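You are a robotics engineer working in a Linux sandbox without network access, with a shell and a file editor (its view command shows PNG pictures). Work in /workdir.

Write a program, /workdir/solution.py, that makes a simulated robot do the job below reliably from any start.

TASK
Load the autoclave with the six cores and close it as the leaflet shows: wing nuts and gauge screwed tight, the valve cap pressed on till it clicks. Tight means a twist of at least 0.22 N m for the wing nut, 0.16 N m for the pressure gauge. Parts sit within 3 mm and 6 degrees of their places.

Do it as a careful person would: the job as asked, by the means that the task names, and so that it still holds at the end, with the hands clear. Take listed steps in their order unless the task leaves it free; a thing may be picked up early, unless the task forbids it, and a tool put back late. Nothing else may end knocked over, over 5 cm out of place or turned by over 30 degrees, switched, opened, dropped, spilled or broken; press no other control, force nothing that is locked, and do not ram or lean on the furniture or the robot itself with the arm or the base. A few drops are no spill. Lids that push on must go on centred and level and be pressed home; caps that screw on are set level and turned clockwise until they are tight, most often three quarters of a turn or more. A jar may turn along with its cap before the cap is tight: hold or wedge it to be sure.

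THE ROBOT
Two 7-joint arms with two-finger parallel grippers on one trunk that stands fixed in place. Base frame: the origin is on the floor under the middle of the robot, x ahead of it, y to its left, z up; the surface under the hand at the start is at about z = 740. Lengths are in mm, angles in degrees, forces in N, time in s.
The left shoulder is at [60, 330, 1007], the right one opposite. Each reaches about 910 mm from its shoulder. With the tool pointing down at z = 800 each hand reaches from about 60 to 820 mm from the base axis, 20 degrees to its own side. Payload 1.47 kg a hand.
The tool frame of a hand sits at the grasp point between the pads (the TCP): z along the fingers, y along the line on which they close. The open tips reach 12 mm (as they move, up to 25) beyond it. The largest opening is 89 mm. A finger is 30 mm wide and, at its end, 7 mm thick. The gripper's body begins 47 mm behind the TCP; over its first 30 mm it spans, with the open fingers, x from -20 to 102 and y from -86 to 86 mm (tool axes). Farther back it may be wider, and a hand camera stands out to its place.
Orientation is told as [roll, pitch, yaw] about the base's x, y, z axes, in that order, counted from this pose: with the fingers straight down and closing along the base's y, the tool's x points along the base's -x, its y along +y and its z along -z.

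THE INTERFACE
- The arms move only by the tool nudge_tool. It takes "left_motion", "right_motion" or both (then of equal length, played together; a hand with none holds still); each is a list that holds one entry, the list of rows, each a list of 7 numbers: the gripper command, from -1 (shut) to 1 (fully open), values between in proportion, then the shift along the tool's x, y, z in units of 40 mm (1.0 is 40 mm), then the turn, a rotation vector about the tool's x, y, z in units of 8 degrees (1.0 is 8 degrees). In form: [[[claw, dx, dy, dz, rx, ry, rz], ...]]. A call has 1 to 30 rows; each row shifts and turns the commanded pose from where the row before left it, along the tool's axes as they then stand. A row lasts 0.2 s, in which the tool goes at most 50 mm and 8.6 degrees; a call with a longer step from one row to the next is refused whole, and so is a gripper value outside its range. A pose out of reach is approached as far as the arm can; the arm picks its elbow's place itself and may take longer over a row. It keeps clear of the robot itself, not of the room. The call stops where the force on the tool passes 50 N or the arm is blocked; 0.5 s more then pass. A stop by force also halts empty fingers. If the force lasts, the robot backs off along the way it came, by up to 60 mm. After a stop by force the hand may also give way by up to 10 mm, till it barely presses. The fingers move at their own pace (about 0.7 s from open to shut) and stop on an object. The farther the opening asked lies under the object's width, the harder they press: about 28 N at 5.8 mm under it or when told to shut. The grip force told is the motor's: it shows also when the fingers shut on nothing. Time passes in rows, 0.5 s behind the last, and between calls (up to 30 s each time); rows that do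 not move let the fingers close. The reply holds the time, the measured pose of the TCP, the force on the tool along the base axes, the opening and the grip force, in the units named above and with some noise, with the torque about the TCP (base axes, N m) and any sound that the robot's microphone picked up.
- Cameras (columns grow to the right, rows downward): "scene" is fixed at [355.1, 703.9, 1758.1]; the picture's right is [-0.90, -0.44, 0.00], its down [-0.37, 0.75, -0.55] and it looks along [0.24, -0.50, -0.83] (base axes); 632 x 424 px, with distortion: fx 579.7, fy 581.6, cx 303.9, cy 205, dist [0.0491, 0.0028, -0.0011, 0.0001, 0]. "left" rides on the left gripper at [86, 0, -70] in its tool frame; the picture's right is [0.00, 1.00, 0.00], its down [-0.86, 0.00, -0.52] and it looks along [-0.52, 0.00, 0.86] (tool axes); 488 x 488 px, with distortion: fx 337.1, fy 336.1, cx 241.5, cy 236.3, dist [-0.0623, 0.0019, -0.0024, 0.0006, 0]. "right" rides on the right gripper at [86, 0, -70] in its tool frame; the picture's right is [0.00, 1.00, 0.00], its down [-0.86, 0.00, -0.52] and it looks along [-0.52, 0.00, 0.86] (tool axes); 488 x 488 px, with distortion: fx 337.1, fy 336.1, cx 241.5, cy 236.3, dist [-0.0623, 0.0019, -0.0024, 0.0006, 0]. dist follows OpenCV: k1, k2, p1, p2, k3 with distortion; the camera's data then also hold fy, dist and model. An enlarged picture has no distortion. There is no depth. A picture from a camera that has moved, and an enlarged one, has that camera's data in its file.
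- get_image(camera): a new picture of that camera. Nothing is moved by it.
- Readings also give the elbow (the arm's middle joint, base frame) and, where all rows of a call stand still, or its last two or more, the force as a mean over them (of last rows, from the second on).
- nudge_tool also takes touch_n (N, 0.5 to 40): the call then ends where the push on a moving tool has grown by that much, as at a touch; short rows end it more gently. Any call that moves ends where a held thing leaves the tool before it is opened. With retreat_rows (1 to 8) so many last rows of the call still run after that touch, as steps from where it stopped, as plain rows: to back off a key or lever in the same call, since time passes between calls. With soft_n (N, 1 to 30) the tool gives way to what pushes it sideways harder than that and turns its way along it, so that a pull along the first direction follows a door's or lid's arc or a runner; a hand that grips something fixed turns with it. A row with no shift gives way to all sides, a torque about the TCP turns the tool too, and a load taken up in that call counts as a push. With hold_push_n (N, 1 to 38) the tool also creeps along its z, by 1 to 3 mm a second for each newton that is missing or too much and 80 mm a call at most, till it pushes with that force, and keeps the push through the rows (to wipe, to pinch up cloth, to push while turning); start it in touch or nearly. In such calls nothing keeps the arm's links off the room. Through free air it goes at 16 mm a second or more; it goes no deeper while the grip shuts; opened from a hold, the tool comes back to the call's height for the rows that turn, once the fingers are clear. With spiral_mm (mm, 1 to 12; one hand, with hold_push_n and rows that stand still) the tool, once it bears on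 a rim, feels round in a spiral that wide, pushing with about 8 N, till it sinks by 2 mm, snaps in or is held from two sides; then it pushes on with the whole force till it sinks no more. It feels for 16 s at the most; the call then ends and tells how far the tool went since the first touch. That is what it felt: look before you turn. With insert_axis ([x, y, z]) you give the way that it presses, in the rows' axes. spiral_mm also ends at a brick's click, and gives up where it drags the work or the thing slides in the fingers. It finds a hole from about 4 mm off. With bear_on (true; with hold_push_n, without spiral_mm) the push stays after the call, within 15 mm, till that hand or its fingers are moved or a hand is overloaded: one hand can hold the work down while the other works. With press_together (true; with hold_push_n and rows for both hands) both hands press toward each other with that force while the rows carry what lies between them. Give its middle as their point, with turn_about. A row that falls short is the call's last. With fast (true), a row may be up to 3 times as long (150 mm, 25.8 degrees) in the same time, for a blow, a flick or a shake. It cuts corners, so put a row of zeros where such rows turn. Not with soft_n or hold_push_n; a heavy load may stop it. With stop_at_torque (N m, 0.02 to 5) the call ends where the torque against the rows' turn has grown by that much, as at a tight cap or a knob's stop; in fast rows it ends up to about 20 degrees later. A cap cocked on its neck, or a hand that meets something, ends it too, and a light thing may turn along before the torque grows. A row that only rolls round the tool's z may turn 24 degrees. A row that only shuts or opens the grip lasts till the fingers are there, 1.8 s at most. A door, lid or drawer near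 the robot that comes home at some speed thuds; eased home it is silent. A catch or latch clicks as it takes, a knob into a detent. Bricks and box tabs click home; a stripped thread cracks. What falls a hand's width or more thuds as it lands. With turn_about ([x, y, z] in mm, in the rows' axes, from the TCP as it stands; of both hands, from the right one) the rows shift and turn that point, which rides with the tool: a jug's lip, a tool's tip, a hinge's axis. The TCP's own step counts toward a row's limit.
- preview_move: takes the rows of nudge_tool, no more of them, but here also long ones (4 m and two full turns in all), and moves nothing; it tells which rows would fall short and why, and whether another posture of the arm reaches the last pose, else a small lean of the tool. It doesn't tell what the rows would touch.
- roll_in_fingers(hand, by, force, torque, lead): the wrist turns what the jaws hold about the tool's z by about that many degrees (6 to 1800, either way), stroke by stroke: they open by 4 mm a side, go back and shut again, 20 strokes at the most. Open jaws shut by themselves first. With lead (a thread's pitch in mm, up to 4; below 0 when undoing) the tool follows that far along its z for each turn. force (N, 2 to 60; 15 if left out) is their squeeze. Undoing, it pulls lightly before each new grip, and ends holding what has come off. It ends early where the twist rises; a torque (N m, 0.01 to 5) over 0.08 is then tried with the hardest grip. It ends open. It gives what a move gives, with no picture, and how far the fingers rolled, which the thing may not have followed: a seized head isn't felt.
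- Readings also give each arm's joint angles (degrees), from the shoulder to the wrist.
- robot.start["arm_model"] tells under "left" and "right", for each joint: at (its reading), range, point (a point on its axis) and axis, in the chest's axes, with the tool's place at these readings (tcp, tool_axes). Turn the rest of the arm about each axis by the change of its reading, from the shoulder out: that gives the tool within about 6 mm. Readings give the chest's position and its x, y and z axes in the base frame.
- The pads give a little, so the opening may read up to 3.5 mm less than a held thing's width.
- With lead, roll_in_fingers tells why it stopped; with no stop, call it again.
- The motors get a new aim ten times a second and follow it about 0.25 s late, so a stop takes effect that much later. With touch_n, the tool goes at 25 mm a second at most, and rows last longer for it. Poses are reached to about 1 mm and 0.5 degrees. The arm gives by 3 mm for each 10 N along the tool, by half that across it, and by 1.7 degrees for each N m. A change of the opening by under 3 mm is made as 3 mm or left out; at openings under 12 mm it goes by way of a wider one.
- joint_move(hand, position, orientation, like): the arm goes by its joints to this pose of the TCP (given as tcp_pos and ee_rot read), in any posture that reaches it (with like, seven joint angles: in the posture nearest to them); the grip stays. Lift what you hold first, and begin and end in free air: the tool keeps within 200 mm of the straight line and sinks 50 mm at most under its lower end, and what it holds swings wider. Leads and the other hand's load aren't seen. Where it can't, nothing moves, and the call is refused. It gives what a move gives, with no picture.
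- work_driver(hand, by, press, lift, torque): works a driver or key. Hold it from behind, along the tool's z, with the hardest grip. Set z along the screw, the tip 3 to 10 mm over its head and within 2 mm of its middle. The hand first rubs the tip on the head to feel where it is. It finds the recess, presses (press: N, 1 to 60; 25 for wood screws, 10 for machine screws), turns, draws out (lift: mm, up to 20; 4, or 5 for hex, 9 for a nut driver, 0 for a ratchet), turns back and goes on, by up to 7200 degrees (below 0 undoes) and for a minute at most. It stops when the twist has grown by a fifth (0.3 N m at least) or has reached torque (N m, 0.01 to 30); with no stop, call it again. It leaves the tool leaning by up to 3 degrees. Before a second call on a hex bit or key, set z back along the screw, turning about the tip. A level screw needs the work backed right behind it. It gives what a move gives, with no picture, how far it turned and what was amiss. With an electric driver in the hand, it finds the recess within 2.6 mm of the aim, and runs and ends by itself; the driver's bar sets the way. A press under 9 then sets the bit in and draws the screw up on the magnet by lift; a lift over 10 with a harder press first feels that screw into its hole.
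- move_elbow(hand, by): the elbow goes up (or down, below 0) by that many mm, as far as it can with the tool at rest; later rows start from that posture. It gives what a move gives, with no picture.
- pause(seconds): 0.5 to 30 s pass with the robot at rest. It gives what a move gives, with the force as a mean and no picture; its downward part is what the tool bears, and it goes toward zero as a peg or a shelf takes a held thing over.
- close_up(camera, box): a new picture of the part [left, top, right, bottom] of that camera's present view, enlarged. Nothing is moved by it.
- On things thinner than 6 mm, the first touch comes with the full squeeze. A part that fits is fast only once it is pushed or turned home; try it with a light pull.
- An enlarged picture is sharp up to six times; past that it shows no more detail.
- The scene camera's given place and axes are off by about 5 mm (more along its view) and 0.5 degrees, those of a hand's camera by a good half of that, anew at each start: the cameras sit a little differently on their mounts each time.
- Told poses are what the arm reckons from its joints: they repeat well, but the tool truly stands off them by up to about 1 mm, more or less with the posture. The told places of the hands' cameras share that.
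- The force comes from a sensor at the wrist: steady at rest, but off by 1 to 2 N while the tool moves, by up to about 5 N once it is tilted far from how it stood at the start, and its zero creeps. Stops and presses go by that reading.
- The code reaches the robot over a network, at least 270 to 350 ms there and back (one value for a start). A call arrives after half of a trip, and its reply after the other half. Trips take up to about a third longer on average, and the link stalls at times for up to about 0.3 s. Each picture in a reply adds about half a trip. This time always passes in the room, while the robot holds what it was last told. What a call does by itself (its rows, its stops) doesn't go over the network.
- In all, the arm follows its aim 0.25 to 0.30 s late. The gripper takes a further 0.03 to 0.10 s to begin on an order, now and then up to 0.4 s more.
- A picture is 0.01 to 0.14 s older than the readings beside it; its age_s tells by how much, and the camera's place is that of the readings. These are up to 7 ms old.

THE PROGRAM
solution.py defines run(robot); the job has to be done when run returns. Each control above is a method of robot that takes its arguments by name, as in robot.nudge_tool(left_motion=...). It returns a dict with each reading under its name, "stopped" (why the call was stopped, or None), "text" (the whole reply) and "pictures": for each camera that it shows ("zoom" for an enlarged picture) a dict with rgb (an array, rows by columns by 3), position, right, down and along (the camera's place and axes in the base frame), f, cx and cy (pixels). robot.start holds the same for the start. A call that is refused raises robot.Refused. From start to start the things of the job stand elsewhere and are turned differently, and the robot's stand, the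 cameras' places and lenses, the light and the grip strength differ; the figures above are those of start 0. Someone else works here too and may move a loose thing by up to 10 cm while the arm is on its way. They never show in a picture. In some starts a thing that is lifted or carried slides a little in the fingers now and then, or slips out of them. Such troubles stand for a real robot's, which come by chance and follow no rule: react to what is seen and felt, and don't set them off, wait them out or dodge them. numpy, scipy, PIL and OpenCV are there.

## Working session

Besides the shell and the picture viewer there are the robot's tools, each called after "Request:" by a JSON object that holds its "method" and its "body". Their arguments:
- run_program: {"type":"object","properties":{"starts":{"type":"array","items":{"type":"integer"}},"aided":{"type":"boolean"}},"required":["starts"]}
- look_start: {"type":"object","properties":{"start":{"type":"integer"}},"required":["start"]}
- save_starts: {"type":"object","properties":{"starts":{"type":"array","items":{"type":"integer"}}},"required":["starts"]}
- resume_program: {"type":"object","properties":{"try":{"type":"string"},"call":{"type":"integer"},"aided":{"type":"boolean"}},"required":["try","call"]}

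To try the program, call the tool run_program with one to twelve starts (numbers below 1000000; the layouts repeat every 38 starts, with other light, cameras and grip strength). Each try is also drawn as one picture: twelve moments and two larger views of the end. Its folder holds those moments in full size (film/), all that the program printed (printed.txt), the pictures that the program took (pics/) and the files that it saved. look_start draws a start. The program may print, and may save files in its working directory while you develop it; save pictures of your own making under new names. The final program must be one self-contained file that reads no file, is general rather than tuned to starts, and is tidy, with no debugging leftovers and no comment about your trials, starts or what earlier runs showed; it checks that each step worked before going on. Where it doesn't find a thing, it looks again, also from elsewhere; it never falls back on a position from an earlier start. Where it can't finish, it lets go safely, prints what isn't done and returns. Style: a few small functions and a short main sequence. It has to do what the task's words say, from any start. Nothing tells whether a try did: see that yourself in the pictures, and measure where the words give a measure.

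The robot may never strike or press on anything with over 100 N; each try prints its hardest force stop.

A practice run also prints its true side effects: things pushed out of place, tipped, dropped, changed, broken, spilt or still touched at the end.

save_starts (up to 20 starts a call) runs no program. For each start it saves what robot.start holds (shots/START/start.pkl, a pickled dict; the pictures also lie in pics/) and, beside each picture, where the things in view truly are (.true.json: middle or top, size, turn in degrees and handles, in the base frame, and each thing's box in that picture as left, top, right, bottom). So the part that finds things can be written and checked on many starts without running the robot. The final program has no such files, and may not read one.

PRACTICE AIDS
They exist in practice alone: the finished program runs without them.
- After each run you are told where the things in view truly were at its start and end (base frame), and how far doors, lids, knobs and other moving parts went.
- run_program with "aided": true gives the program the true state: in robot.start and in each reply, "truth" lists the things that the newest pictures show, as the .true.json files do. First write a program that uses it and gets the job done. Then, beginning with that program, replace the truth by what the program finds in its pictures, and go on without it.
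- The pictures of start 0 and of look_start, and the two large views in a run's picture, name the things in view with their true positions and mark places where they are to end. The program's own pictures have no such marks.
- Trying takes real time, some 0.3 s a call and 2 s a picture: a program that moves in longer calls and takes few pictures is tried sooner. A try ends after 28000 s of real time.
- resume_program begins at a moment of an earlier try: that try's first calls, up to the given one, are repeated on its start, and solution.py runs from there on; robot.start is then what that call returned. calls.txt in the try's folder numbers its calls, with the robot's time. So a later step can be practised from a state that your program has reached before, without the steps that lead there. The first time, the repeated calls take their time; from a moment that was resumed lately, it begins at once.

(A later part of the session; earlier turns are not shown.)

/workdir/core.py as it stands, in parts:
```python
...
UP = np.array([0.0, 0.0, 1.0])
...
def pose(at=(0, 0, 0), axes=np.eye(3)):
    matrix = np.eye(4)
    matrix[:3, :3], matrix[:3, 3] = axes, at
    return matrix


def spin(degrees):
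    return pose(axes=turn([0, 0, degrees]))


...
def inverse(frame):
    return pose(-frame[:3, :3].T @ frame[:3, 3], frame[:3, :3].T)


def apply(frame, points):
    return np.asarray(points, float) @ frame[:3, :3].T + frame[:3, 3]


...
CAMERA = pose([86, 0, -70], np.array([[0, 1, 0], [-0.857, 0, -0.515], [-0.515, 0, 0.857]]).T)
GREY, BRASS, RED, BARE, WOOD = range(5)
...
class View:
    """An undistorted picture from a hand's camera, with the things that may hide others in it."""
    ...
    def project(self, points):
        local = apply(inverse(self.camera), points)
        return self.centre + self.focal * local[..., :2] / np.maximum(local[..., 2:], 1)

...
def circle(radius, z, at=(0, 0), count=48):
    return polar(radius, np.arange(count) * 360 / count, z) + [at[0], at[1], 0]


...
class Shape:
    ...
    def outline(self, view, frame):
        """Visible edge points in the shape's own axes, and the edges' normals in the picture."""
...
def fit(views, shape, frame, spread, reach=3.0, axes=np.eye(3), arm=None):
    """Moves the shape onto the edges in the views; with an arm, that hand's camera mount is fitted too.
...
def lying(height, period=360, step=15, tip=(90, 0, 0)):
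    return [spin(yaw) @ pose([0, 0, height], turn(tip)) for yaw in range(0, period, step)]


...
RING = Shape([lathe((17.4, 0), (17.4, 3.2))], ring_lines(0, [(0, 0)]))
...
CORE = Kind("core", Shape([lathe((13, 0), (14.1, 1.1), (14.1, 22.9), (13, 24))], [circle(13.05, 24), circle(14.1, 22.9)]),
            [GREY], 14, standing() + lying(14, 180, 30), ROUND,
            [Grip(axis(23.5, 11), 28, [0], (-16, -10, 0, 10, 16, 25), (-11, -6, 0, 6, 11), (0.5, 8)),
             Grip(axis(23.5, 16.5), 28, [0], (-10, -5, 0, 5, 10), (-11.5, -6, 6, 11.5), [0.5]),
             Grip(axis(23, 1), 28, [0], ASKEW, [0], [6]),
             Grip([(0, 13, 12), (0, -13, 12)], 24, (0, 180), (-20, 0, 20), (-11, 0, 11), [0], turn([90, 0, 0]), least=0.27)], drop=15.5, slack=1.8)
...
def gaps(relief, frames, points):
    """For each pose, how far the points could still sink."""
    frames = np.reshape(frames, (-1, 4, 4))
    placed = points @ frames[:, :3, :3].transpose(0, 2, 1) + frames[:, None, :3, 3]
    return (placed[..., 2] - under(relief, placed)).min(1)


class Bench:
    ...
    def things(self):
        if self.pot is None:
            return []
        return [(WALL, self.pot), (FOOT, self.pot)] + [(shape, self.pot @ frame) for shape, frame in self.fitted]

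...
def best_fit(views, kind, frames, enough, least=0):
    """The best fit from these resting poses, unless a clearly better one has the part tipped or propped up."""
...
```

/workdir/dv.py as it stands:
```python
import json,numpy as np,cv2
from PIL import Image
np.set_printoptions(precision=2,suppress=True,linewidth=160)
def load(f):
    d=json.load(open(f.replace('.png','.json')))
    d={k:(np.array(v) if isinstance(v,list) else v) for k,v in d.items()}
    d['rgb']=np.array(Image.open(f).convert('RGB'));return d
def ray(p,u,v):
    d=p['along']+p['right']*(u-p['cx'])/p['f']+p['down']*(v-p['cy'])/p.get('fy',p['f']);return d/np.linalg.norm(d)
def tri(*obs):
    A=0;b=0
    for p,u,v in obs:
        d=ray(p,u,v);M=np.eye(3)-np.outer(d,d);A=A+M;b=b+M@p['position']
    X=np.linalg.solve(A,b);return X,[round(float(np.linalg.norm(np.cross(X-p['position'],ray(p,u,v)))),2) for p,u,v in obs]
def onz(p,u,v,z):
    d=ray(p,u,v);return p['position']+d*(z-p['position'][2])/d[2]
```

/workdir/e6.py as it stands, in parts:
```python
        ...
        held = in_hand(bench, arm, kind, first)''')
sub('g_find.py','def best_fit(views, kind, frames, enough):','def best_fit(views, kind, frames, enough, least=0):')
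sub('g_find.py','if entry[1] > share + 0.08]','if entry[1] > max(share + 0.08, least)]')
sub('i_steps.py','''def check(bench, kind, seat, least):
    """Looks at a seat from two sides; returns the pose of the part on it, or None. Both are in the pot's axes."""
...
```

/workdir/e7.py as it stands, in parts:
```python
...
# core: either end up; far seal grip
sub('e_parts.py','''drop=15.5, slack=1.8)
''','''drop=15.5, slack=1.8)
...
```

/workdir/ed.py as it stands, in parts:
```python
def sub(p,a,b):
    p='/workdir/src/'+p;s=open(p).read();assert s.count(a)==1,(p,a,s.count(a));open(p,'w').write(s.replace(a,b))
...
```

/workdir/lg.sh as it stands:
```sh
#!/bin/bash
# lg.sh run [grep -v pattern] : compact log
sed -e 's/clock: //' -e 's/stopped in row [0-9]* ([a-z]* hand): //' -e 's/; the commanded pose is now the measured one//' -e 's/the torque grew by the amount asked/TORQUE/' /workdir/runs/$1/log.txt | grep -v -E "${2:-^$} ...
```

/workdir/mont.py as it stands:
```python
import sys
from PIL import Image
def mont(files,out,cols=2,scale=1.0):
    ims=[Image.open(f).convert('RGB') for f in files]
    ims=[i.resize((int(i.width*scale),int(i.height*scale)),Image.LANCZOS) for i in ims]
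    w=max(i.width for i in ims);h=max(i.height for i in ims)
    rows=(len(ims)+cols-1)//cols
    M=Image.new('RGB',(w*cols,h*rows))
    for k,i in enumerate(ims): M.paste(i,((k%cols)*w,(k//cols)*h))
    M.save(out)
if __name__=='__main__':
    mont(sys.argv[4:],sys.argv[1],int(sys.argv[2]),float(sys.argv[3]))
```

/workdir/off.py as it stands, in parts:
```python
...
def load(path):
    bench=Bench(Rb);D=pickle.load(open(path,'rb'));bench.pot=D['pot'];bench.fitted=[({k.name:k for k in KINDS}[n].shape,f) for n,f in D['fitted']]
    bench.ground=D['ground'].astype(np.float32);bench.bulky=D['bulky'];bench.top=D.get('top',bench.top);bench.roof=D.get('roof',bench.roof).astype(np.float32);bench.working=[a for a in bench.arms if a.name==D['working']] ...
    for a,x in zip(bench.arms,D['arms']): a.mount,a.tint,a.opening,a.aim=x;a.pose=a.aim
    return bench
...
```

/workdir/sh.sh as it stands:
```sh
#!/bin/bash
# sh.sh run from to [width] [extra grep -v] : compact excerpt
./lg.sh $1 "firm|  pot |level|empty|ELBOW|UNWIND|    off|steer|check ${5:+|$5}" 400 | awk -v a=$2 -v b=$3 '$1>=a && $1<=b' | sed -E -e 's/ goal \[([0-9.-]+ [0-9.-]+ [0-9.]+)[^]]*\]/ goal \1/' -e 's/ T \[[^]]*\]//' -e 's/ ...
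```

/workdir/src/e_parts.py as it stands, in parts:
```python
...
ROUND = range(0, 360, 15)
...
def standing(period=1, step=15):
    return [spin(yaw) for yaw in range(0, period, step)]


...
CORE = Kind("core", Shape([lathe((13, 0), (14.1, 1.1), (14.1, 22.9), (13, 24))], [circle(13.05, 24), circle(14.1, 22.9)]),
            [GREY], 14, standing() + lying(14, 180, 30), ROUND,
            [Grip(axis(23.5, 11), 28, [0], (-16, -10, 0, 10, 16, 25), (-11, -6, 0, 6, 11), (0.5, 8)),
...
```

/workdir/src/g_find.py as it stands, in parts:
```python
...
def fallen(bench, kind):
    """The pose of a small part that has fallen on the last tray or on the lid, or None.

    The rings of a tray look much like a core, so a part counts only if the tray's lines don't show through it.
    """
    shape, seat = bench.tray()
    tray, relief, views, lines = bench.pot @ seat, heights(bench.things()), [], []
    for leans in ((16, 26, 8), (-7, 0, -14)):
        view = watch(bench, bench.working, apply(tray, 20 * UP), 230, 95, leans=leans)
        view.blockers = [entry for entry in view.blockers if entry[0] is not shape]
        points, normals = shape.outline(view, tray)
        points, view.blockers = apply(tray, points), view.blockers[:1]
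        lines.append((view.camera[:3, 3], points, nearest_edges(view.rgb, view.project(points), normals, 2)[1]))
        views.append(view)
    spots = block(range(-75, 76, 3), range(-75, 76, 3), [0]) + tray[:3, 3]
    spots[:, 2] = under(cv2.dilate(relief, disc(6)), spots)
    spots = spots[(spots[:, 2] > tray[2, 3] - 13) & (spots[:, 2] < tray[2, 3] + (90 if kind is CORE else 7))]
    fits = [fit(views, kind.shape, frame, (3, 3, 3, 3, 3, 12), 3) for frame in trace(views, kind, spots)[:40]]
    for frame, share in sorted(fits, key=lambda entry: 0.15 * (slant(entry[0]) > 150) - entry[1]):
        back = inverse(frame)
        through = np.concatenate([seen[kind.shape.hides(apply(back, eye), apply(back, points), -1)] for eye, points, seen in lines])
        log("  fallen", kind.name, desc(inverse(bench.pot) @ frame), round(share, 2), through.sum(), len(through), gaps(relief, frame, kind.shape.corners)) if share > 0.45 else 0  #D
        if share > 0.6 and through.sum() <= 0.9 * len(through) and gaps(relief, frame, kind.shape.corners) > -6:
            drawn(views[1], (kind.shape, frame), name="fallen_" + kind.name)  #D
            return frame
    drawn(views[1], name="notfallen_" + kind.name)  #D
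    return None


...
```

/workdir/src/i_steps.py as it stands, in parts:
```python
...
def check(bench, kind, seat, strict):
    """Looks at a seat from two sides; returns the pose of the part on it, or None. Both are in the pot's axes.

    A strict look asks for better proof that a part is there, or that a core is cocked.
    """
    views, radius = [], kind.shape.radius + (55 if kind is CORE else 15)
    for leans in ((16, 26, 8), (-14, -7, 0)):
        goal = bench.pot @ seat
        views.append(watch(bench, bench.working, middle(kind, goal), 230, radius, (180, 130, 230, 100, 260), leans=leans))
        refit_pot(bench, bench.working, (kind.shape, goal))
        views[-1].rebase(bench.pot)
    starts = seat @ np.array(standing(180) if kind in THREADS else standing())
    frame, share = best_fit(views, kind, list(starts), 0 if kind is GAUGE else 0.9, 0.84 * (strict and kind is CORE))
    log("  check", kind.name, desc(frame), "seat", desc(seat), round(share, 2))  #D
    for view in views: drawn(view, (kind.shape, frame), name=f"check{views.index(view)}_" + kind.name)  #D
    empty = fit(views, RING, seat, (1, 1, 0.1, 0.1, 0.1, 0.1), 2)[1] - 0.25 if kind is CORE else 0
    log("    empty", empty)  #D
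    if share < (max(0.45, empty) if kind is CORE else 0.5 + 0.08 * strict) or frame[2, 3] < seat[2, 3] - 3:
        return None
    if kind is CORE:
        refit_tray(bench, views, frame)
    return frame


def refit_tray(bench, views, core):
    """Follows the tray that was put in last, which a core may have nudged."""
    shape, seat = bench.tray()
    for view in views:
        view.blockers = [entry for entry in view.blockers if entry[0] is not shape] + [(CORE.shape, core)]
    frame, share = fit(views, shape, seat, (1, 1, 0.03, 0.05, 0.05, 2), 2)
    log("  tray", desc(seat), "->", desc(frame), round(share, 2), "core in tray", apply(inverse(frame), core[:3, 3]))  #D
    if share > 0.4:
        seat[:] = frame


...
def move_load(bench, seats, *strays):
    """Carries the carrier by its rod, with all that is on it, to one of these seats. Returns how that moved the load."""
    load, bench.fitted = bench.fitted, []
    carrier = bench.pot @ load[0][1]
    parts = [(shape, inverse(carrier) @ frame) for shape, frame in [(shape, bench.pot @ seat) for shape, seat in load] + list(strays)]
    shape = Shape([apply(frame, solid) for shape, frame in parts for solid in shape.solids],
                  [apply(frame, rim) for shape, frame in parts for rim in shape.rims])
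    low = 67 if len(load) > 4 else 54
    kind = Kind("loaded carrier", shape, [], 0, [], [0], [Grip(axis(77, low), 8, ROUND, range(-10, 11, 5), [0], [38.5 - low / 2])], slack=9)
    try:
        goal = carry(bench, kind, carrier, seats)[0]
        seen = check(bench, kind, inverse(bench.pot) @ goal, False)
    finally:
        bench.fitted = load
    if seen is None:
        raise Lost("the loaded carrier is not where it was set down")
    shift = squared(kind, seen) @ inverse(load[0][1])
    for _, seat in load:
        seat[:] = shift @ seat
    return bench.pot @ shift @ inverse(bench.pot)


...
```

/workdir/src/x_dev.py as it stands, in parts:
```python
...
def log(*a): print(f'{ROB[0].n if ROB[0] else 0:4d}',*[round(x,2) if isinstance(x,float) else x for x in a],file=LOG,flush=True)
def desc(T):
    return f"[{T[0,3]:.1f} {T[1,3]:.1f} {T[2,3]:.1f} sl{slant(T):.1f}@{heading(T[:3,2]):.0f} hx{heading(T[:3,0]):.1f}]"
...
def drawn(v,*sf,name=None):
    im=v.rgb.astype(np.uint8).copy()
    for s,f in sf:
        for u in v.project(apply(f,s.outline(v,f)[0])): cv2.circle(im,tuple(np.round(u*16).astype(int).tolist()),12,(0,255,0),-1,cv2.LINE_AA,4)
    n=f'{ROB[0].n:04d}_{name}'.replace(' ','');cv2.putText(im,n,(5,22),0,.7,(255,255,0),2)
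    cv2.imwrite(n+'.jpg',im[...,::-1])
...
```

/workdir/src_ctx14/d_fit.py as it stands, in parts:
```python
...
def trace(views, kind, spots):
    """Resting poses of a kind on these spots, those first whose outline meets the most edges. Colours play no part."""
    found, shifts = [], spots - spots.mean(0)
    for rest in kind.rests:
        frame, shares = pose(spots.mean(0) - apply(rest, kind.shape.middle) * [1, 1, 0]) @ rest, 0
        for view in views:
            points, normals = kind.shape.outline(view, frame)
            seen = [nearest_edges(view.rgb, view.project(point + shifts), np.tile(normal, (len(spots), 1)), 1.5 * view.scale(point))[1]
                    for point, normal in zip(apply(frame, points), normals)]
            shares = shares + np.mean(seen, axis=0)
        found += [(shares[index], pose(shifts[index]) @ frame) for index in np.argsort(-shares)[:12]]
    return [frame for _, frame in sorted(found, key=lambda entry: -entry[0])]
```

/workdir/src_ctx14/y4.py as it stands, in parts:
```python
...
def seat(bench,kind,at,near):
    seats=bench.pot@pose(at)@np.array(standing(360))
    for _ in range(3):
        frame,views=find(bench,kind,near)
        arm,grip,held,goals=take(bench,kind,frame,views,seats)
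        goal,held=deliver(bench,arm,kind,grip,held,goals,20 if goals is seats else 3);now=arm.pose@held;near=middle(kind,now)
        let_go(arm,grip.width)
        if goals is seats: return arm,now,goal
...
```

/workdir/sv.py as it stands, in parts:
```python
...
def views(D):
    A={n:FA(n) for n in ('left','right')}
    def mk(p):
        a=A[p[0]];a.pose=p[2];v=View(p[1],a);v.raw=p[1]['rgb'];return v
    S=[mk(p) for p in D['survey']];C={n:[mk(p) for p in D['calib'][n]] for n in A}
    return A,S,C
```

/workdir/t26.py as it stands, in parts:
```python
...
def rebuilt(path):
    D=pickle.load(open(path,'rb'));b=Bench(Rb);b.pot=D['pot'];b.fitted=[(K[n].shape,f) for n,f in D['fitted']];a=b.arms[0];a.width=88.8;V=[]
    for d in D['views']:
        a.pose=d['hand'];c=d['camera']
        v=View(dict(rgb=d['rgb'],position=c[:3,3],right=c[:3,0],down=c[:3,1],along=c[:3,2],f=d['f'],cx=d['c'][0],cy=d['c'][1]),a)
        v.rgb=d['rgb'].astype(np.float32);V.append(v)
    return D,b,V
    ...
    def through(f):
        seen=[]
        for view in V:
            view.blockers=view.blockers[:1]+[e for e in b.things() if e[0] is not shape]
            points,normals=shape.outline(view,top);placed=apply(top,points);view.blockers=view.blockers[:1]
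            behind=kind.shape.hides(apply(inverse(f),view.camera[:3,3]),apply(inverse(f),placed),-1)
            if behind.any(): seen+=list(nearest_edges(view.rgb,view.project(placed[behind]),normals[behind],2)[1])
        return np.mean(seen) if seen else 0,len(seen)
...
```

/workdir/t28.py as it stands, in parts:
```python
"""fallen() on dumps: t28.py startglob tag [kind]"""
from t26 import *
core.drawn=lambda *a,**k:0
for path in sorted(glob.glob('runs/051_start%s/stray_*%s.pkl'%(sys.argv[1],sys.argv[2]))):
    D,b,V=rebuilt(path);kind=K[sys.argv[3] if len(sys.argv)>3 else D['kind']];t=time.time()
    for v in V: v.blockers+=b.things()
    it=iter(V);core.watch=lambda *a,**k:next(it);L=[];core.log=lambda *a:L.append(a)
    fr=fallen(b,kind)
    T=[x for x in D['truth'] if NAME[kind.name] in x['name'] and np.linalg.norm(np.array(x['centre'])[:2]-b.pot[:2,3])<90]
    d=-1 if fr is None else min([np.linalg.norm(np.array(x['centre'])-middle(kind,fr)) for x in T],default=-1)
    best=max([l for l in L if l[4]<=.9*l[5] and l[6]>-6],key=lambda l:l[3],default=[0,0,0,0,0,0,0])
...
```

```bash
cd /workdir && cat runs/054_start12/log.txt | cut -c1-200; ls runs/054_start12 runs/055_start3 | grep jpg | tr '\n' ' '; python3 mont.py v/a.png 3 0.65 runs/054_start12/*check*.jpg runs/055_start3/0018_fallen* runs/055_start3/0053_fallen* runs/055_start3/0078_fallen* runs/055_start3/0103_fallen*
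```

```text
   0 CASE 051_start12
   0 TROUBLE dropped
   4 ELBOW [  3.2  31.5  53.3  74.3 -34.2  90.  114. ] [ 24.   24.1  20.9  75.1 -18.4  84.8 105.4] [ 0.1  -1.26 -0.8 ] None
   9   pot [549.0 10.6 840.3 sl0.1@111 hx0.2] 0.94
  10 ELBOW [ -23.9    3.    51.1  132.5   65.9   29.  -117.8] [ -23.9    3.    51.1  132.5   65.9   29.  -117.8] [-0.32  0.57  0.61] None
  14   pot [548.5 10.5 840.2 sl0.1@125 hx0.3] 0.86
  14     level [-14.1 -24.1 -43.2 sl0.3@-76 hx1.2] 0.47 loose [0.46, 0.49, 0.53, 0.52, 0.48, 0.47, 0.49, 0.51, 0.53, 0.49, 0.48, 0.46]
  14   check core [-14.1 -24.1 -43.2 sl0.3@-76 hx1.2] seat [-13.9 -25.0 -43.0 sl0.0@33 hx1.4] 0.47
  14     empty 0.32
  14   tray [-0.5 -0.3 -46.0 sl0.0@33 hx1.4] -> [-0.8 -0.5 -46.0 sl0.0@27 hx1.4] 0.65 core in tray [-13.82 -23.3    2.83]
  14 DONE ['[0.2 -1.1 -80.0 sl0.0@0 hx-0.1]', '[-0.8 -0.5 -46.0 sl0.0@27 hx1.4]', '[26.5 0.6 -43.0 sl0.0@0 hx3.6]', '[-15.2 24.7 -43.0 sl0.0@0 hx3.2]', '[-14.1 -24.1 -43.0 sl0.0@0 hx1.2]']
0014_check0_core.jpg 0014_check1_core.jpg 0012_check0_core.jpg 0012_check1_core.jpg 0018_fallen_core.jpg 0021_hover_loadedcarrier.jpg 0030_hand_loadedcarrier.jpg 0047_check0_loadedcarrier.jpg 0047_check1_loadedcarrier.jpg 0053_fallen_core.jpg 0056_hover_core.jpg 0072_check0_core.jpg 0072_check1_core.jpg 0078_fallen_core.jpg 0081_hover_core.jpg 0097_check0_core.jpg 0097_check1_core.jpg 0103_fallen_core.jpg 0107_hover_core.jpg 0115_hand_core.jpg 0118_hand_core.jpg 0133_notfallen_core.jpg 0139_look_core.jpg 0142_hover_core.jpg 0150_hand_core.jpg 0167_check0_core.jpg 0167_check1_core.jpg 0170_hover_loadedcarrier.jpg 0179_hand_loadedcarrier.jpg 0199_check0_loadedcarrier.jpg 0199_check1_loadedcarrier.jpg 
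```

View /workdir/v/a.png

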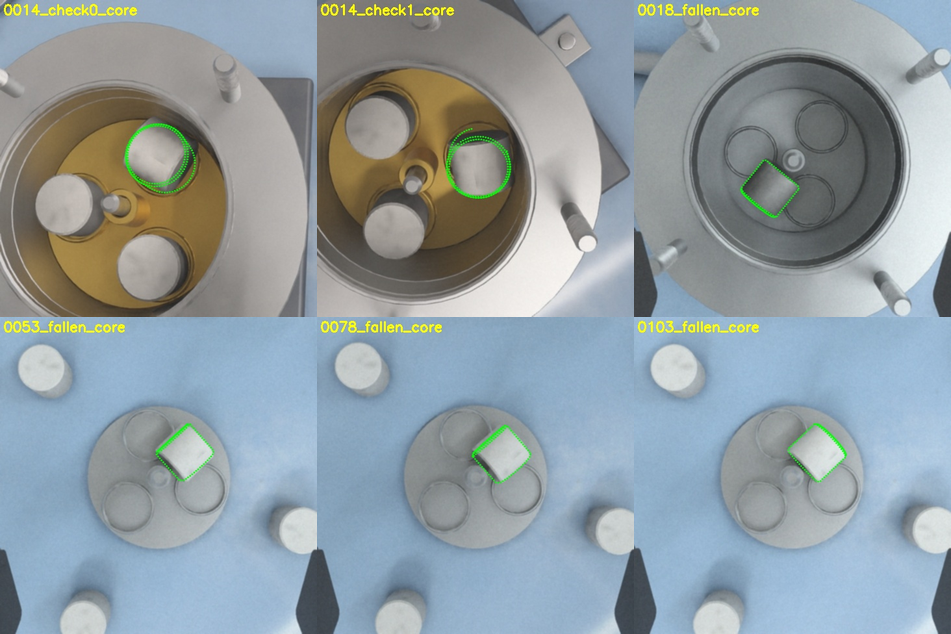

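```bash
cd /workdir && grep -h -A1 "check core" runs/050_start*/log.txt | grep -v "^--" | paste - - | awk '{print ($6<-60?"low":"up"), $(NF-3), $NF}' | sort | awk '{a[$1]=a[$1]" "$2"/"$3} END{for(k in a) print k, a[k]}'; cat t8.py | head -30; ls runs/055_start3/pics | head
```

```text
low  0.42/0.69 0.43/0.71 0.51/0.71 0.54/0.73 0.67/0.28 0.78/0.34 0.79/0.31 0.79/0.37 0.8/0.33 0.82/0.28 0.86/0.24 0.86/0.45 0.86/0.49 0.86/0.52 0.87/0.24 0.87/0.32 0.87/0.45 0.87/0.46 0.88/0.12 0.88/0.21 0.88/0.28 0.88/0.36 0.88/0.48 0.88/0.5 0.89/0.32 0.89/0.48 0.9/0.15 0.9/0.23 0.9/0.38 0.91/0.35 0.92/0.26 0.92/0.31 0.92/0.31 0.92/0.33 0.92/0.36 0.93/0.14 0.93/0.25 0.93/0.26 0.93/0.27 0.93/0.42 0.94/0.34 0.94/0.41 0.96/0.19
up  0.37/0.11 0.37/0.26 0.4/0.14 0.4/0.2 0.42/0.21 0.43/0.24 0.44/0.18 0.44/0.28 0.46/0.12 0.46/0.21 0.46/0.29 0.47/0.54 0.49/0.65 0.51/0.55 0.53/0.56 0.68/0.14 0.68/0.19 0.69/0.13 0.72/0.21 0.72/0.22 0.72/0.29 0.73/0.28 0.74/0.25 0.75/0.13 0.75/0.25 0.78/0.18 0.78/0.21 0.79/0.26 0.79/0.27 0.8/0.21 0.8/0.27 0.81/0.19 0.81/0.26 0.81/0.26 0.82/0.25 0.83/0.23 0.83/0.24 0.83/0.31 0.84/0.29 0.84/0.29 0.85/0.23 0.85/0.31 0.86/0.23 0.86/0.24 0.86/0.24 0.86/0.3 0.86/0.32 0.87/0.25 0.88/0.28
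# offline: all core checks of the runs, with measures of "the ring is empty"
from core import *
import glob,pickle,re,sys
from dv import load
from multiprocessing import Pool
np.set_printoptions(precision=2,suppress=True,linewidth=180)
def P(s):
    m=re.search(r'\[(\S+) (\S+) (\S+) sl(\S+)@(\S+) hx(\S+)\]',s);x,y,z,sl,at,hx=map(float,m.groups())
    return pose([x,y,z],turn(polar(sl,at+90)))@spin(hx)
class A: pass
def cases():
    for run in sorted(glob.glob('runs/03[5-8]*')+glob.glob('runs/04*')):
        L=open(run+'/log.txt').read().split('\n');pots=[];arm='right'
        for i,l in enumerate(L):
            w=l.split()
            if len(w)<3: continue
            if w[1]=='pot' and w[2][0]=='[': pots.append((int(w[0]),P(l)))
            m=re.search(r'(plan \S+|coaxed) (left|right)',l)
            if m: arm=m[2]
            if w[1:3]==['check','core']:
                yield run,int(w[0]),pots[-2:],arm,P(l),P(l[l.index('seat'):]),any('EMPTY' in x for x in L[i+1:i+4])
def views_of(c):
    run,n,pots,arm,frame,seat,empty=c
    B=sorted((int(re.search(r'bench(\d+)',f)[1]),f) for f in glob.glob(run+'/bench*.pkl'))
    B=[f for k,f in B if k<n]
    if not B: return
    D=pickle.load(open(B[-1],'rb'));views=[]
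    for k,pot in pots:
        calls=[int(l.split()[0]) for l in open(run+'/calls.txt') if 'close_up' in l]
        f=sorted(glob.glob(f'{run}/pics/*_zoom.png'),key=lambda x:int(x.split('/')[-1].split('_')[0]))
184_zoom.json
184_zoom.png
185_zoom.json
185_zoom.png
189_zoom.json
189_zoom.png
190_zoom.json
190_zoom.png
194_zoom.json
194_zoom.png
```

```bash
cd /workdir && python3 - <<'E'
from ed import *
sub('i_steps.py','''    empty = fit(views, RING, seat, (1, 1, 0.1, 0.1, 0.1, 0.1), 2)[1] - 0.25 if kind is CORE else 0
    log("    empty", empty)  #D
    if share < (max(0.45, empty) if kind is CORE else 0.5 + 0.08 * strict) or frame[2, 3] < seat[2, 3] - 3:
        return None
''','''    if share < (rivals(views, seat) if kind is CORE else 0.5 + 0.08 * strict) or frame[2, 3] < seat[2, 3] - 3:
        return None
''')
sub('i_steps.py','''def refit_tray(bench, views, core):''','''def rivals(views, seat):
    """How well a standing core has to fit to be likelier than an empty ring, or than a core on its side."""
    empty = fit(views, RING, seat, (1, 1, 0.1, 0.1, 0.1, 0.1), 2)[1]
    toppled = best_fit(views, CORE, [seat @ rest @ pose(-12 * UP) for rest in lying(14, 180, 20)], 0)[1]
    log("    empty", empty - 0.25, "toppled", toppled)  #D
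    return max(0.45, empty - 0.25, toppled - 0.05)


def refit_tray(bench, views, core):''')
E
sed -n 30,50p t8.py; cat dv.py | head -20; grep -n close_up runs/055_start3/calls.txt | tail -32 | awk '{printf "%s ", $1}'; ls runs/055_start3/pics | grep json | tr '\n' ' '
```

```text
        f=sorted(glob.glob(f'{run}/pics/*_zoom.png'),key=lambda x:int(x.split('/')[-1].split('_')[0]))
        if len(f)!=len(calls) or k-1 not in calls: return
        p=load(f[calls.index(k-1)]);a=A();a.mount,a.tint=D['arms'][arm=='right'][:2];a.width=89
        a.pose=pose(p['position'],np.column_stack([p['right'],p['down'],p['along']]))@inverse(CAMERA)
        v=View(p,a,[(WALL,pot),(FOOT,pot)]+[({k.name:k for k in KINDS}[nm].shape,pot@fr) for nm,fr in D['fitted']]);v.rebase(pot);views.append(v)
    return views
TOP=Shape([lathe((14.1,22.9),(13,24))],[circle(13.05,24)])
def one(c):
    views=views_of(c)
    if not views: return
    run,n,pots,arm,frame,seat,empty=c
    frame,share=best_fit(views,CORE,[seat],0.9)
    sp=(1,1,.1,.1,.1,.1)
    al=fit(views,RING,seat,sp,2)[1]
    top=fit(views,TOP,frame,(.3,.3,.3,.5,.5,.1),1)[1]
    top1=[fit([v],TOP,frame,(.3,.3,.3,.5,.5,.1),1)[1] for v in views]
    for v in views: v.blockers.append((CORE.shape,frame))
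    vis=fit(views,RING,seat,sp,2)[1]
    return f"{'EMPTY' if empty else 'full '} {run[5:]:12s} {n:4d} dz {frame[2,3]-seat[2,3]:5.1f} sl {slant(frame):4.1f} share {share:.2f} ring {al:.2f} vis {vis:.2f} top {top:.2f} {np.array(top1)}"
import core;core.log=lambda *a:None;core.desc=lambda *a:None
if __name__=='__main__':
import json,numpy as np,cv2
from PIL import Image
np.set_printoptions(precision=2,suppress=True,linewidth=160)
def load(f):
    d=json.load(open(f.replace('.png','.json')))
    d={k:(np.array(v) if isinstance(v,list) else v) for k,v in d.items()}
    d['rgb']=np.array(Image.open(f).convert('RGB'));return d
def ray(p,u,v):
    d=p['along']+p['right']*(u-p['cx'])/p['f']+p['down']*(v-p['cy'])/p.get('fy',p['f']);return d/np.linalg.norm(d)
def tri(*obs):
    A=0;b=0
    for p,u,v in obs:
        d=ray(p,u,v);M=np.eye(3)-np.outer(d,d);A=A+M;b=b+M@p['position']
    X=np.linalg.solve(A,b);return X,[round(float(np.linalg.norm(np.cross(X-p['position'],ray(p,u,v)))),2) for p,u,v in obs]
def onz(p,u,v,z):
    d=ray(p,u,v);return p['position']+d*(z-p['position'][2])/d[2]
214:214 217:217 218:218 221:221 224:224 227:227 238:238 239:239 242:242 243:243 246:246 249:249 253:253 261:261 264:264 276:276 279:279 282:282 285:285 288:288 296:296 308:308 309:309 312:312 313:313 316:316 325:325 326:326 339:339 340:340 344:344 345:345 184_zoom.json 185_zoom.json 189_zoom.json 190_zoom.json 194_zoom.json 197_zoom.json 201_zoom.json 211_zoom.json 224_zoom.json 225_zoom.json 228_zoom.json 229_zoom.json 233_zoom.json 236_zoom.json 239_zoom.json 251_zoom.json 252_zoom.json 255_zoom.json 256_zoom.json 260_zoom.json 263_zoom.json 267_zoom.json 278_zoom.json 279_zoom.json 283_zoom.json 284_zoom.json 287_zoom.json 290_zoom.json 295_zoom.json 303_zoom.json 306_zoom.json 319_zoom.json 322_zoom.json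 326_zoom.json 329_zoom.json 332_zoom.json 340_zoom.json 353_zoom.json 354_zoom.json 358_zoom.json 359_zoom.json 362_zoom.json 371_zoom.json 372_zoom.json 386_zoom.json 387_zoom.json 392_zoom.json 393_zoom.json 
```

```bash
cd /workdir && ./mk.sh y18 && cat > t29.py <<'E'
"""fallen() on the outside views of run 055"""
from off import *
import glob
from dv import load as pic
core.drawn=lambda *a,**k:0
run='runs/055_start3'
calls=[int(l.split()[0]) for l in open(run+'/calls.txt') if 'close_up' in l and int(l.split()[0])>146]
F=sorted(glob.glob(f'{run}/pics/*_zoom.png'),key=lambda x:int(x.split('/')[-1].split('_')[0]))
assert len(F)==len(calls),(len(F),len(calls))
for n in (18,53,78,103,133):
    b=load('runs/051_start3/bench146.pkl');a=b.arms[0];a.width=89
    if n>18: b.fitted[0][1][:]=pose([-44.3,376.8,-100.6])@spin(-149.7)
    i=max(k for k,c in enumerate(calls) if c<=146+n);V=[]
    for f in F[i-1:i+1]:
        p=pic(f);a.pose=pose(p['position'],np.column_stack([p['right'],p['down'],p['along']]))@inverse(CAMERA);V.append(View(p,a,b.things()))
    it=iter(V);core.watch=lambda *a,**k:next(it);L=[];core.log=lambda *a:L.append(a);t=time.time()
    fr=fallen(b,CORE)
    print(n,f'{time.time()-t:.0f}s',None if fr is None else L[-1][2:], 'best passing',max([l[3] for l in L if l[4]<=.9*l[5] and l[6]>-6],default=0))
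E
python3 t29.py; python3 - <<'E'
from ed import *
sub('e_parts.py','''[GREY], 14, standing() + lying(14, 180, 30), ROUND''','''[GREY], 14, standing() + lying(14, 180, 18), ROUND''')
sub('d_fit.py','''np.argsort(-shares)[:12]]''','''np.argsort(-shares)[:6]]''')
sub('g_find.py','''trace(views, kind, spots)[:40]]''','''trace(views, kind, spots)[:66]]''')
E
./mk.sh y18; python3 t29.py
```

```text
18 9s ('[7 10 -63 sl88@60 hx150]', np.float64(0.78), np.int64(117), 142, array([-1.41])) best passing 0.78
53 7s ('[-57 355 -83 sl87@2 hx92]', np.float64(0.6), np.int64(124), 175, array([-0.6])) best passing 0.6
78 7s ('[-44 367 -83 sl92@-93 hx-3]', np.float64(0.74), np.int64(117), 171, array([-0.94])) best passing 0.74
103 7s ('[-44 368 -83 sl91@-90 hx-0]', np.float64(0.74), np.int64(111), 174, array([-0.54])) best passing 0.74
133 7s None best passing 0.58
18 13s ('[7 10 -63 sl88@60 hx150]', np.float64(0.79), np.int64(117), 142, array([-1.35])) best passing 0.79
53 9s ('[-57 355 -83 sl87@2 hx92]', np.float64(0.6), np.int64(124), 175, array([-0.6])) best passing 0.6
78 10s ('[-44 367 -83 sl92@-93 hx-3]', np.float64(0.74), np.int64(117), 171, array([-0.94])) best passing 0.74
103 10s ('[-44 343 -82 sl92@90 hx180]', np.float64(0.85), np.int64(106), 169, array([-0.58])) best passing 0.85
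133 9s None best passing 0.6
```

```bash
cd /workdir && python3 - <<'E'
from ed import *
sub('g_find.py','''        if share > 0.6 and through.sum() <= 0.9 * len(through) and gaps(relief, frame, kind.shape.corners) > -6:''','''        least = max(0.6, 0.24 + 0.5 * through.sum() / (len(through) + 1)) + bench.doubt / 50
        if share > least and gaps(relief, frame, kind.shape.corners) > -6:''')
sub('g_find.py''',''' if share > 0.45 else 0  #D''',''' if share >= sorted(x[1] for x in fits)[-3] else 0  #D''')
sub('g_find.py','''            drawn(views[1], (kind.shape, frame), name="fallen_"''','''            log("  FALLEN", kind.name, desc(inverse(bench.pot) @ frame), round(share, 2), through.sum(), len(through), 0)  #D
            drawn(views[1], (kind.shape, frame), name="fallen_"''')
E
./mk.sh y18; python3 t29.py; (timeout 550 python3 t28.py '*' core; timeout 500 python3 t28.py '[38]' none;  timeout 500 python3 t28.py '1[02]' none) | cut -c1-120
```

```text
18 12s ('[7 10 -63 sl88@60 hx150]', np.float64(0.79), np.int64(117), 142, 0) best passing 0.79
53 10s ('[-57 355 -83 sl87@2 hx92]', np.float64(0.6), np.int64(124), 175, 0) best passing 0.6
78 9s ('[-44 367 -83 sl92@-93 hx-3]', np.float64(0.74), np.int64(117), 171, 0) best passing 0.74
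103 9s ('[-44 343 -82 sl92@90 hx180]', np.float64(0.85), np.int64(106), 169, 0) best passing 0.85
133 10s None best passing 0
start0/stray_0238_core.pkl core 11s found off 0.9 [-14 24 -43 sl0@84 hx-1] 0.75 84 161 [-0.1]
start10/stray_0199_core.pkl core 12s found off 1.8 [-13 37 -63 sl93@-82 hx8] 0.69 91 135 [-2.1]
start12/stray_0314_core.pkl core 11s found off 1.8 [-25 -20 -30 sl90@-28 hx62] 0.87 134 184 [-0.7]
start3/stray_0153_core.pkl core 12s found off 26.3 0 0 0 0 0
start8/stray_0201_core.pkl core 13s found off 0.5 [-18 38 -62 sl93@-71 hx19] 0.76 54 116 [-1.1]
start3/stray_0126_none.pkl core 12s NONE 0 0 0 0 0
start8/stray_0115_none.pkl core 12s NONE 0 0 0 0 0
start8/stray_0174_none.pkl core 11s NONE 0 0 0 0 0
start10/stray_0121_none.pkl core 12s NONE 0 0 0 0 0
start10/stray_0168_none.pkl core 11s NONE 0 0 0 0 0
start12/stray_0190_none.pkl core 10s NONE 0 0 0 0 0
start12/stray_0234_none.pkl core 11s NONE 0 0 0 0 0
start12/stray_0282_none.pkl core 12s NONE 0 0 0 0 0
```

Request:
{"method": "resume_program", "body": {"try": "051_start12", "call": 303}}

```text
start 12: the program ran to its end; ended at 1265 s after 278 calls; force stops 0; side effects: none; picture: runs/056_start12/film.png
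truly, at the start (base frame, mm): lower carrier middle [656.0, 174.0, 779.0], turned -7.0 degrees; core shelf middle [477.0, 250.0, 754.0], turned 116.0 degrees; concrete core middle [500.0, 381.0, 752.0], turned 27.0 degrees; concrete core middle [485.0, 145.0, 752.0], turned -154.0 degrees; concrete core middle [414.0, 94.0, 752.0], turned -132.0 degrees; concrete core middle [429.0, 422.0, 752.0], turned -124.0 degrees; concrete core middle [735.0, 18.0, 752.0], turned -101.0 degrees; concrete core middle [367.0, 286.0, 752.0], turned -55.0 degrees; red seal middle [647.0, 376.0, 744.0], turned 95.0 degrees; autoclave lid middle [713.0, -170.0, 760.0], turned 69.0 degrees; thick washer middle [375.0, -143.0, 757.0], turned -98.0 degrees; thick washer middle [368.0, -193.0, 757.0], turned -98.0 degrees; thick washer middle [361.0, -242.0, 757.0], turned -98.0 degrees; thick washer middle [354.0, -292.0, 757.0], turned -98.0 degrees; wing nut middle [655.0, 63.0, 748.0], turned 30.0 degrees; wing nut middle [582.0, -177.0, 748.0], turned 77.0 degrees
truly, at the end (base frame, mm): lower carrier middle [548.0, 9.0, 799.0], turned 150.0 degrees; core shelf middle [548.0, 10.0, 808.0], turned 34.0 degrees; concrete core middle [577.0, 12.0, 810.0], turned 98.0 degrees; concrete core middle [414.0, 94.0, 752.0], turned -132.0 degrees; concrete core middle [532.0, 34.0, 810.0], turned 71.0 degrees; concrete core middle [735.0, 18.0, 752.0], turned -101.0 degrees; concrete core middle [535.0, -15.0, 812.0], turned -110.0 degrees; red seal middle [647.0, 376.0, 744.0], turned 95.0 degrees; autoclave lid middle [713.0, -170.0, 760.0], turned 69.0 degrees; thick washer middle [375.0, -143.0, 757.0], turned -98.0 degrees; thick washer middle [368.0, -193.0, 757.0], turned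 -98.0 degrees; thick washer middle [361.0, -242.0, 757.0], turned -98.0 degrees; thick washer middle [354.0, -292.0, 757.0], turned -98.0 degrees; wing nut middle [655.0, 63.0, 748.0], turned 30.0 degrees; wing nut middle [582.0, -177.0, 748.0], turned 77.0 degrees; wing nut middle [601.0, -457.0, 748.0], turned -148.0 degrees
```

```bash
cd /workdir && for r in 056_start12; do ./sh.sh $r 0 600 170 | grep -v " off\|steer\|miss\|hover\|fallen"; grep -h "toppled" runs/$r/log.txt; done
```

```text
 0 CASE 051_start12
 0 TROUBLE dropped
 20 FALLEN core [-24.6 -20.2 -27.8 sl89.9@-28 hx62.2] 0.86 125 191 0
 20 plan loaded carrier right cost 0.12 of 230 direct tool [549.4 7.3 838.3 sl170.0@105 hx105.2] in part [0.6 -2.2 78.2 sl170.0@105 hx105.0]
 29 down right [550.0 5.7 849.1 sl169.9@103 hx105.6] w 19.6 F [0.5 0.3 1.9] 644.0 TOUCH
 29 TROUBLE something is in the way of the loaded carrier
 47 FALLEN core [-24.1 -20.9 -28.5 sl90.2@-25 hx64.7] 0.75 111 160 0
 47 plan loaded carrier left cost 0.13 of 230 direct tool [548.6 8.4 838.5 sl180.0@0 hx75.3] in part [0.0 0.0 78.4 sl180.0@0 hx75.0]
 56 down left [549.1 8.7 847.1 sl179.6@76 hx75.5] w 20.4 F [-0.5 -0.1 1.6] 712.0 TOUCH
 56 TROUBLE something is in the way of the loaded carrier
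 78 FALLEN core [-24.3 -20.3 -26.7 sl94.0@-26 hx64.1] 0.75 125 170 0
 78 plan loaded carrier left cost 0.12 of 230 relay [525.0 250.0 740.0 sl0.0@0 hx0.0] tool [550.9 10.2 838.2 sl170.0@-165 hx15.1] in part [2.2 0.6 78.2 sl170.0@-165 hx15.
 85 down left [551.8 9.9 845.5 sl169.9@-165 hx15.3] w 19.6 F [-0.4 1.3 1.8] 785.7 TOUCH
 85 TROUBLE something is in the way of the loaded carrier
 106 FALLEN core [-24.3 -20.0 -26.9 sl93.9@-27 hx62.8] 0.69 122 168 0
 106 plan loaded carrier left cost 0.13 of 230 relay [510.0 250.0 740.0 sl0.0@0 hx0.0] tool [549.0 9.4 838.4 sl180.0@0 hx-119.8] in part [0.0 0.0 78.4 sl180.0@0 hx-120.0]
 112 down left [548.5 9.8 847.2 sl179.9@150 hx-119.9] w 20.4 F [-0.1 0.6 1.4] 854.2 TOUCH
 112 TROUBLE something is in the way of the loaded carrier
 133 FALLEN core [-23.9 -20.8 -27.9 sl90.0@-26 hx63.8] 0.82 121 174 0
 133 plan loaded carrier right cost 0.13 of 230 relay [525.0 235.0 740.0 sl0.0@0 hx0.0] tool [550.1 7.8 838.2 sl170.0@120 hx120.2] in part [1.1 -1.9 78.2 sl170.0@120 hx12
 140 down right [551.0 6.3 849.2 sl169.8@121 hx120.6] w 20.0 F [0.9 0.7 2.1] 925.1 TOUCH
 140 TROUBLE something is in the way of the loaded carrier
 159 FALLEN core [-24.5 -21.3 -28.2 sl89.9@-25 hx65.4] 0.74 109 158 0
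 159 plan loaded carrier left cost 0.13 of 230 relay [525.0 250.0 740.0 sl0.0@0 hx0.0] tool [550.7 8.6 838.3 sl170.0@-180 hx0.2] in part [2.2 -0.0 78.2 sl170.0@180 hx-0.0
 167 down left [551.2 9.1 845.5 sl169.7@-180 hx0.3] w 19.6 F [-0.3 1.2 1.8] 995.0 TOUCH
 167 TROUBLE something is in the way of the loaded carrier
 188 FALLEN core [-24.3 -21.4 -28.2 sl89.9@-24 hx65.9] 0.86 128 185 0
 188 plan loaded carrier left cost 0.13 of 230 relay [510.0 250.0 740.0 sl0.0@0 hx0.0] tool [546.8 9.0 838.2 sl170.0@15 hx-164.9] in part [-2.2 -0.6 78.2 sl170.0@15 hx-16
 194 down left [547.0 8.9 849.1 sl169.9@12 hx-165.1] w 20.4 F [-0.3 1.3 1. ] 1062.7 TOUCH
 194 TROUBLE something is in the way of the loaded carrier
 213 FALLEN core [-24.2 -20.8 -28.5 sl90.0@-26 hx64.4] 0.83 126 171 0
 213 plan loaded carrier right cost 0.14 of 230 relay [525.0 235.0 740.0 sl0.0@0 hx0.0] tool [549.6 7.4 838.3 sl170.0@105 hx105.1] in part [0.6 -2.2 78.2 sl170.0@105 hx10
 221 down right [550.8 5.7 848.3 sl170.1@103 hx105.2] w 19.6 F [0.8 0.7 2.1] 1128.3 TOUCH
 221 TROUBLE something is in the way of the loaded carrier
 239 FALLEN core [-25.2 -21.0 -26.7 sl92.4@-20 hx70.2] 0.77 122 160 0
 239 plan loaded carrier left cost 0.12 of 230 relay [540.0 235.0 740.0 sl0.0@0 hx0.0] tool [548.2 6.2 838.1 sl170.0@75 hx-104.7] in part [-0.6 -2.2 78.2 sl170.0@75 hx-10
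 247 down left [548.0 6.5 846.1 sl169.9@74 hx-104.6] w 19.6 F [-0.6 0.9 1. ] 1194.8 TOUCH
 247 TROUBLE something is in the way of the loaded carrier
 266 FALLEN core [-24.6 -21.1 -27.9 sl90.0@-19 hx70.7] 0.87 119 174 0
 266 plan loaded carrier left cost 0.13 of 230 relay [525.0 235.0 740.0 sl0.0@0 hx0.0] tool [550.1 11.3 838.1 sl170.0@-120 hx-119.8] in part [1.1 1.9 78.2 sl170.0@-120 hx
 272 down left [549.5 10.1 849.3 sl170.3@-120 hx-119.7] w 20.4 F [0. 1.4 1.4] 1255.6 TOUCH
 272 TROUBLE something is in the way of the loaded carrier
 276 LOST something is in the way of the loaded carrier
  14     empty 0.31 toppled 0.88
  41     empty 0.31 toppled 0.93
  72     empty 0.32 toppled 0.83
 100     empty 0.33 toppled 0.84
 127     empty 0.31 toppled 0.84
 153     empty 0.31 toppled 0.89
 182     empty 0.32 toppled 0.85
 207     empty 0.32 toppled 0.87
 233     empty 0.29 toppled 0.89
 260     empty 0.35 toppled 0.86
```

```bash
cd /workdir && python3 - <<'E'
from ed import *
sub('i_steps.py','''    low = 67 if len(load) > 4 else 54
''','''    low = np.clip(max(apply(frame, part.corners)[:, 2].max() for part, frame in parts[1:]) + 1, 54, 69)
''')
E
./mk.sh y18; cat > t30.py <<'E'
from t26 import *
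core.drawn=lambda *a,**k:0
path='runs/051_start3/stray_0153_core.pkl'
D,b,V=rebuilt(path)
for v in V: v.blockers+=b.things()
it=iter(V);core.watch=lambda *a,**k:next(it);core.log=print
fr=fallen(b,CORE)
print([ (x['centre']) for x in D['truth'] if 'core' in x['name'] and np.linalg.norm(np.array(x['centre'])[:2]-b.pot[:2,3])<90], b.pot[:3,3])
ims=[]
for v in V:
    im=v.rgb.astype(np.uint8).copy()
    for u in v.project(apply(fr,CORE.shape.outline(v,fr)[0])): cv2.circle(im,tuple(np.round(u).astype(int).tolist()),1,(0,255,0),-1)
    ims.append(im[...,::-1])
cv2.imwrite('v/a.png',np.hstack(ims))
E
python3 t30.py
```

```text
  fallen core [19 -7 -65 sl95@34 hx125] 0.74 127 129 [-4.9]
  FALLEN core [19 -7 -65 sl95@34 hx125] 0.74 127 129 0
[[610.0, 28.0, 779.0]] [597.9   8.3 840.3]
```

View /workdir/v/a.png

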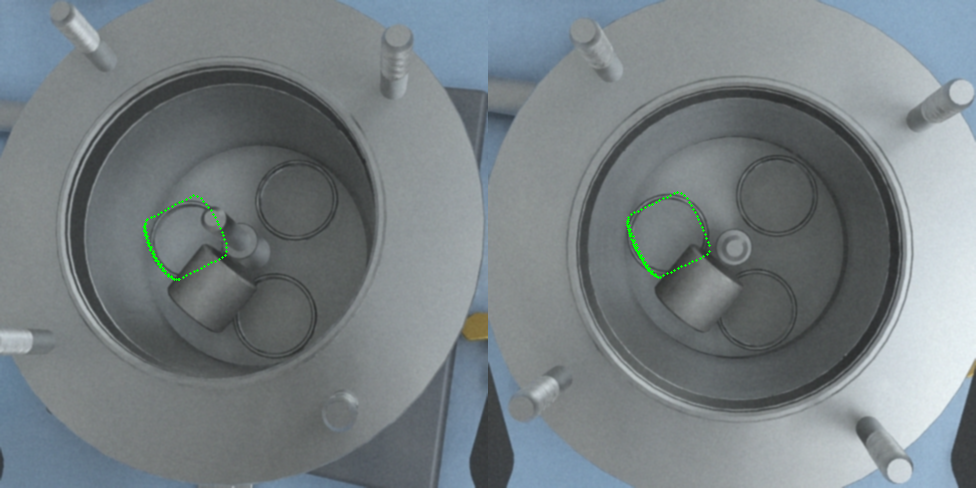

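```bash
cd /workdir && python3 - <<'E'
from ed import *
sub('g_find.py','''0.24 + 0.5 * through.sum() / (len(through) + 1)) + bench.doubt / 50''','''through.sum() / (len(through) + 1) - 0.19) + bench.doubt / 50''')
E
./mk.sh y18; python3 t30.py
```

```text
  fallen core [19 -7 -65 sl95@34 hx125] 0.74 127 129 [-4.9]
  fallen core [7 10 -63 sl88@61 hx151] 0.72 121 144 [-1.4]
  FALLEN core [7 10 -63 sl88@61 hx151] 0.72 121 144 0
[[610.0, 28.0, 779.0]] [597.9   8.3 840.3]
```

Request:
{"method": "resume_program", "body": {"try": "051_start12", "call": 303}}

```text
start 12: the program ran to its end; ended at 944 s after 156 calls; force stops 0; side effects: none; picture: runs/057_start12/film.png
truly, at the start (base frame, mm): lower carrier middle [656.0, 174.0, 779.0], turned -7.0 degrees; core shelf middle [477.0, 250.0, 754.0], turned 116.0 degrees; concrete core middle [500.0, 381.0, 752.0], turned 27.0 degrees; concrete core middle [485.0, 145.0, 752.0], turned -154.0 degrees; concrete core middle [414.0, 94.0, 752.0], turned -132.0 degrees; concrete core middle [429.0, 422.0, 752.0], turned -124.0 degrees; concrete core middle [735.0, 18.0, 752.0], turned -101.0 degrees; concrete core middle [367.0, 286.0, 752.0], turned -55.0 degrees; red seal middle [647.0, 376.0, 744.0], turned 95.0 degrees; autoclave lid middle [713.0, -170.0, 760.0], turned 69.0 degrees; thick washer middle [375.0, -143.0, 757.0], turned -98.0 degrees; thick washer middle [368.0, -193.0, 757.0], turned -98.0 degrees; thick washer middle [361.0, -242.0, 757.0], turned -98.0 degrees; thick washer middle [354.0, -292.0, 757.0], turned -98.0 degrees; wing nut middle [655.0, 63.0, 748.0], turned 30.0 degrees; wing nut middle [582.0, -177.0, 748.0], turned 77.0 degrees
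truly, at the end (base frame, mm): lower carrier middle [550.0, 9.0, 799.0], turned 26.0 degrees; core shelf middle [549.0, 9.0, 808.0], turned -89.0 degrees; concrete core middle [536.0, -15.0, 810.0], turned -26.0 degrees; concrete core middle [414.0, 94.0, 752.0], turned -132.0 degrees; concrete core middle [578.0, 10.0, 810.0], turned -53.0 degrees; concrete core middle [735.0, 18.0, 752.0], turned -101.0 degrees; concrete core middle [535.0, 32.0, 810.0], turned -163.0 degrees; red seal middle [647.0, 376.0, 744.0], turned 95.0 degrees; autoclave lid middle [713.0, -170.0, 760.0], turned 69.0 degrees; thick washer middle [375.0, -143.0, 757.0], turned -98.0 degrees; thick washer middle [368.0, -193.0, 757.0], turned -98.0 degrees; thick washer middle [361.0, -242.0, 757.0], turned -98.0 degrees; thick washer middle [354.0, -292.0, 757.0], turned -98.0 degrees; wing nut middle [655.0, 63.0, 748.0], turned 30.0 degrees; wing nut middle [582.0, -177.0, 748.0], turned 77.0 degrees; wing nut middle [601.0, -457.0, 748.0], turned -148.0 degrees
```

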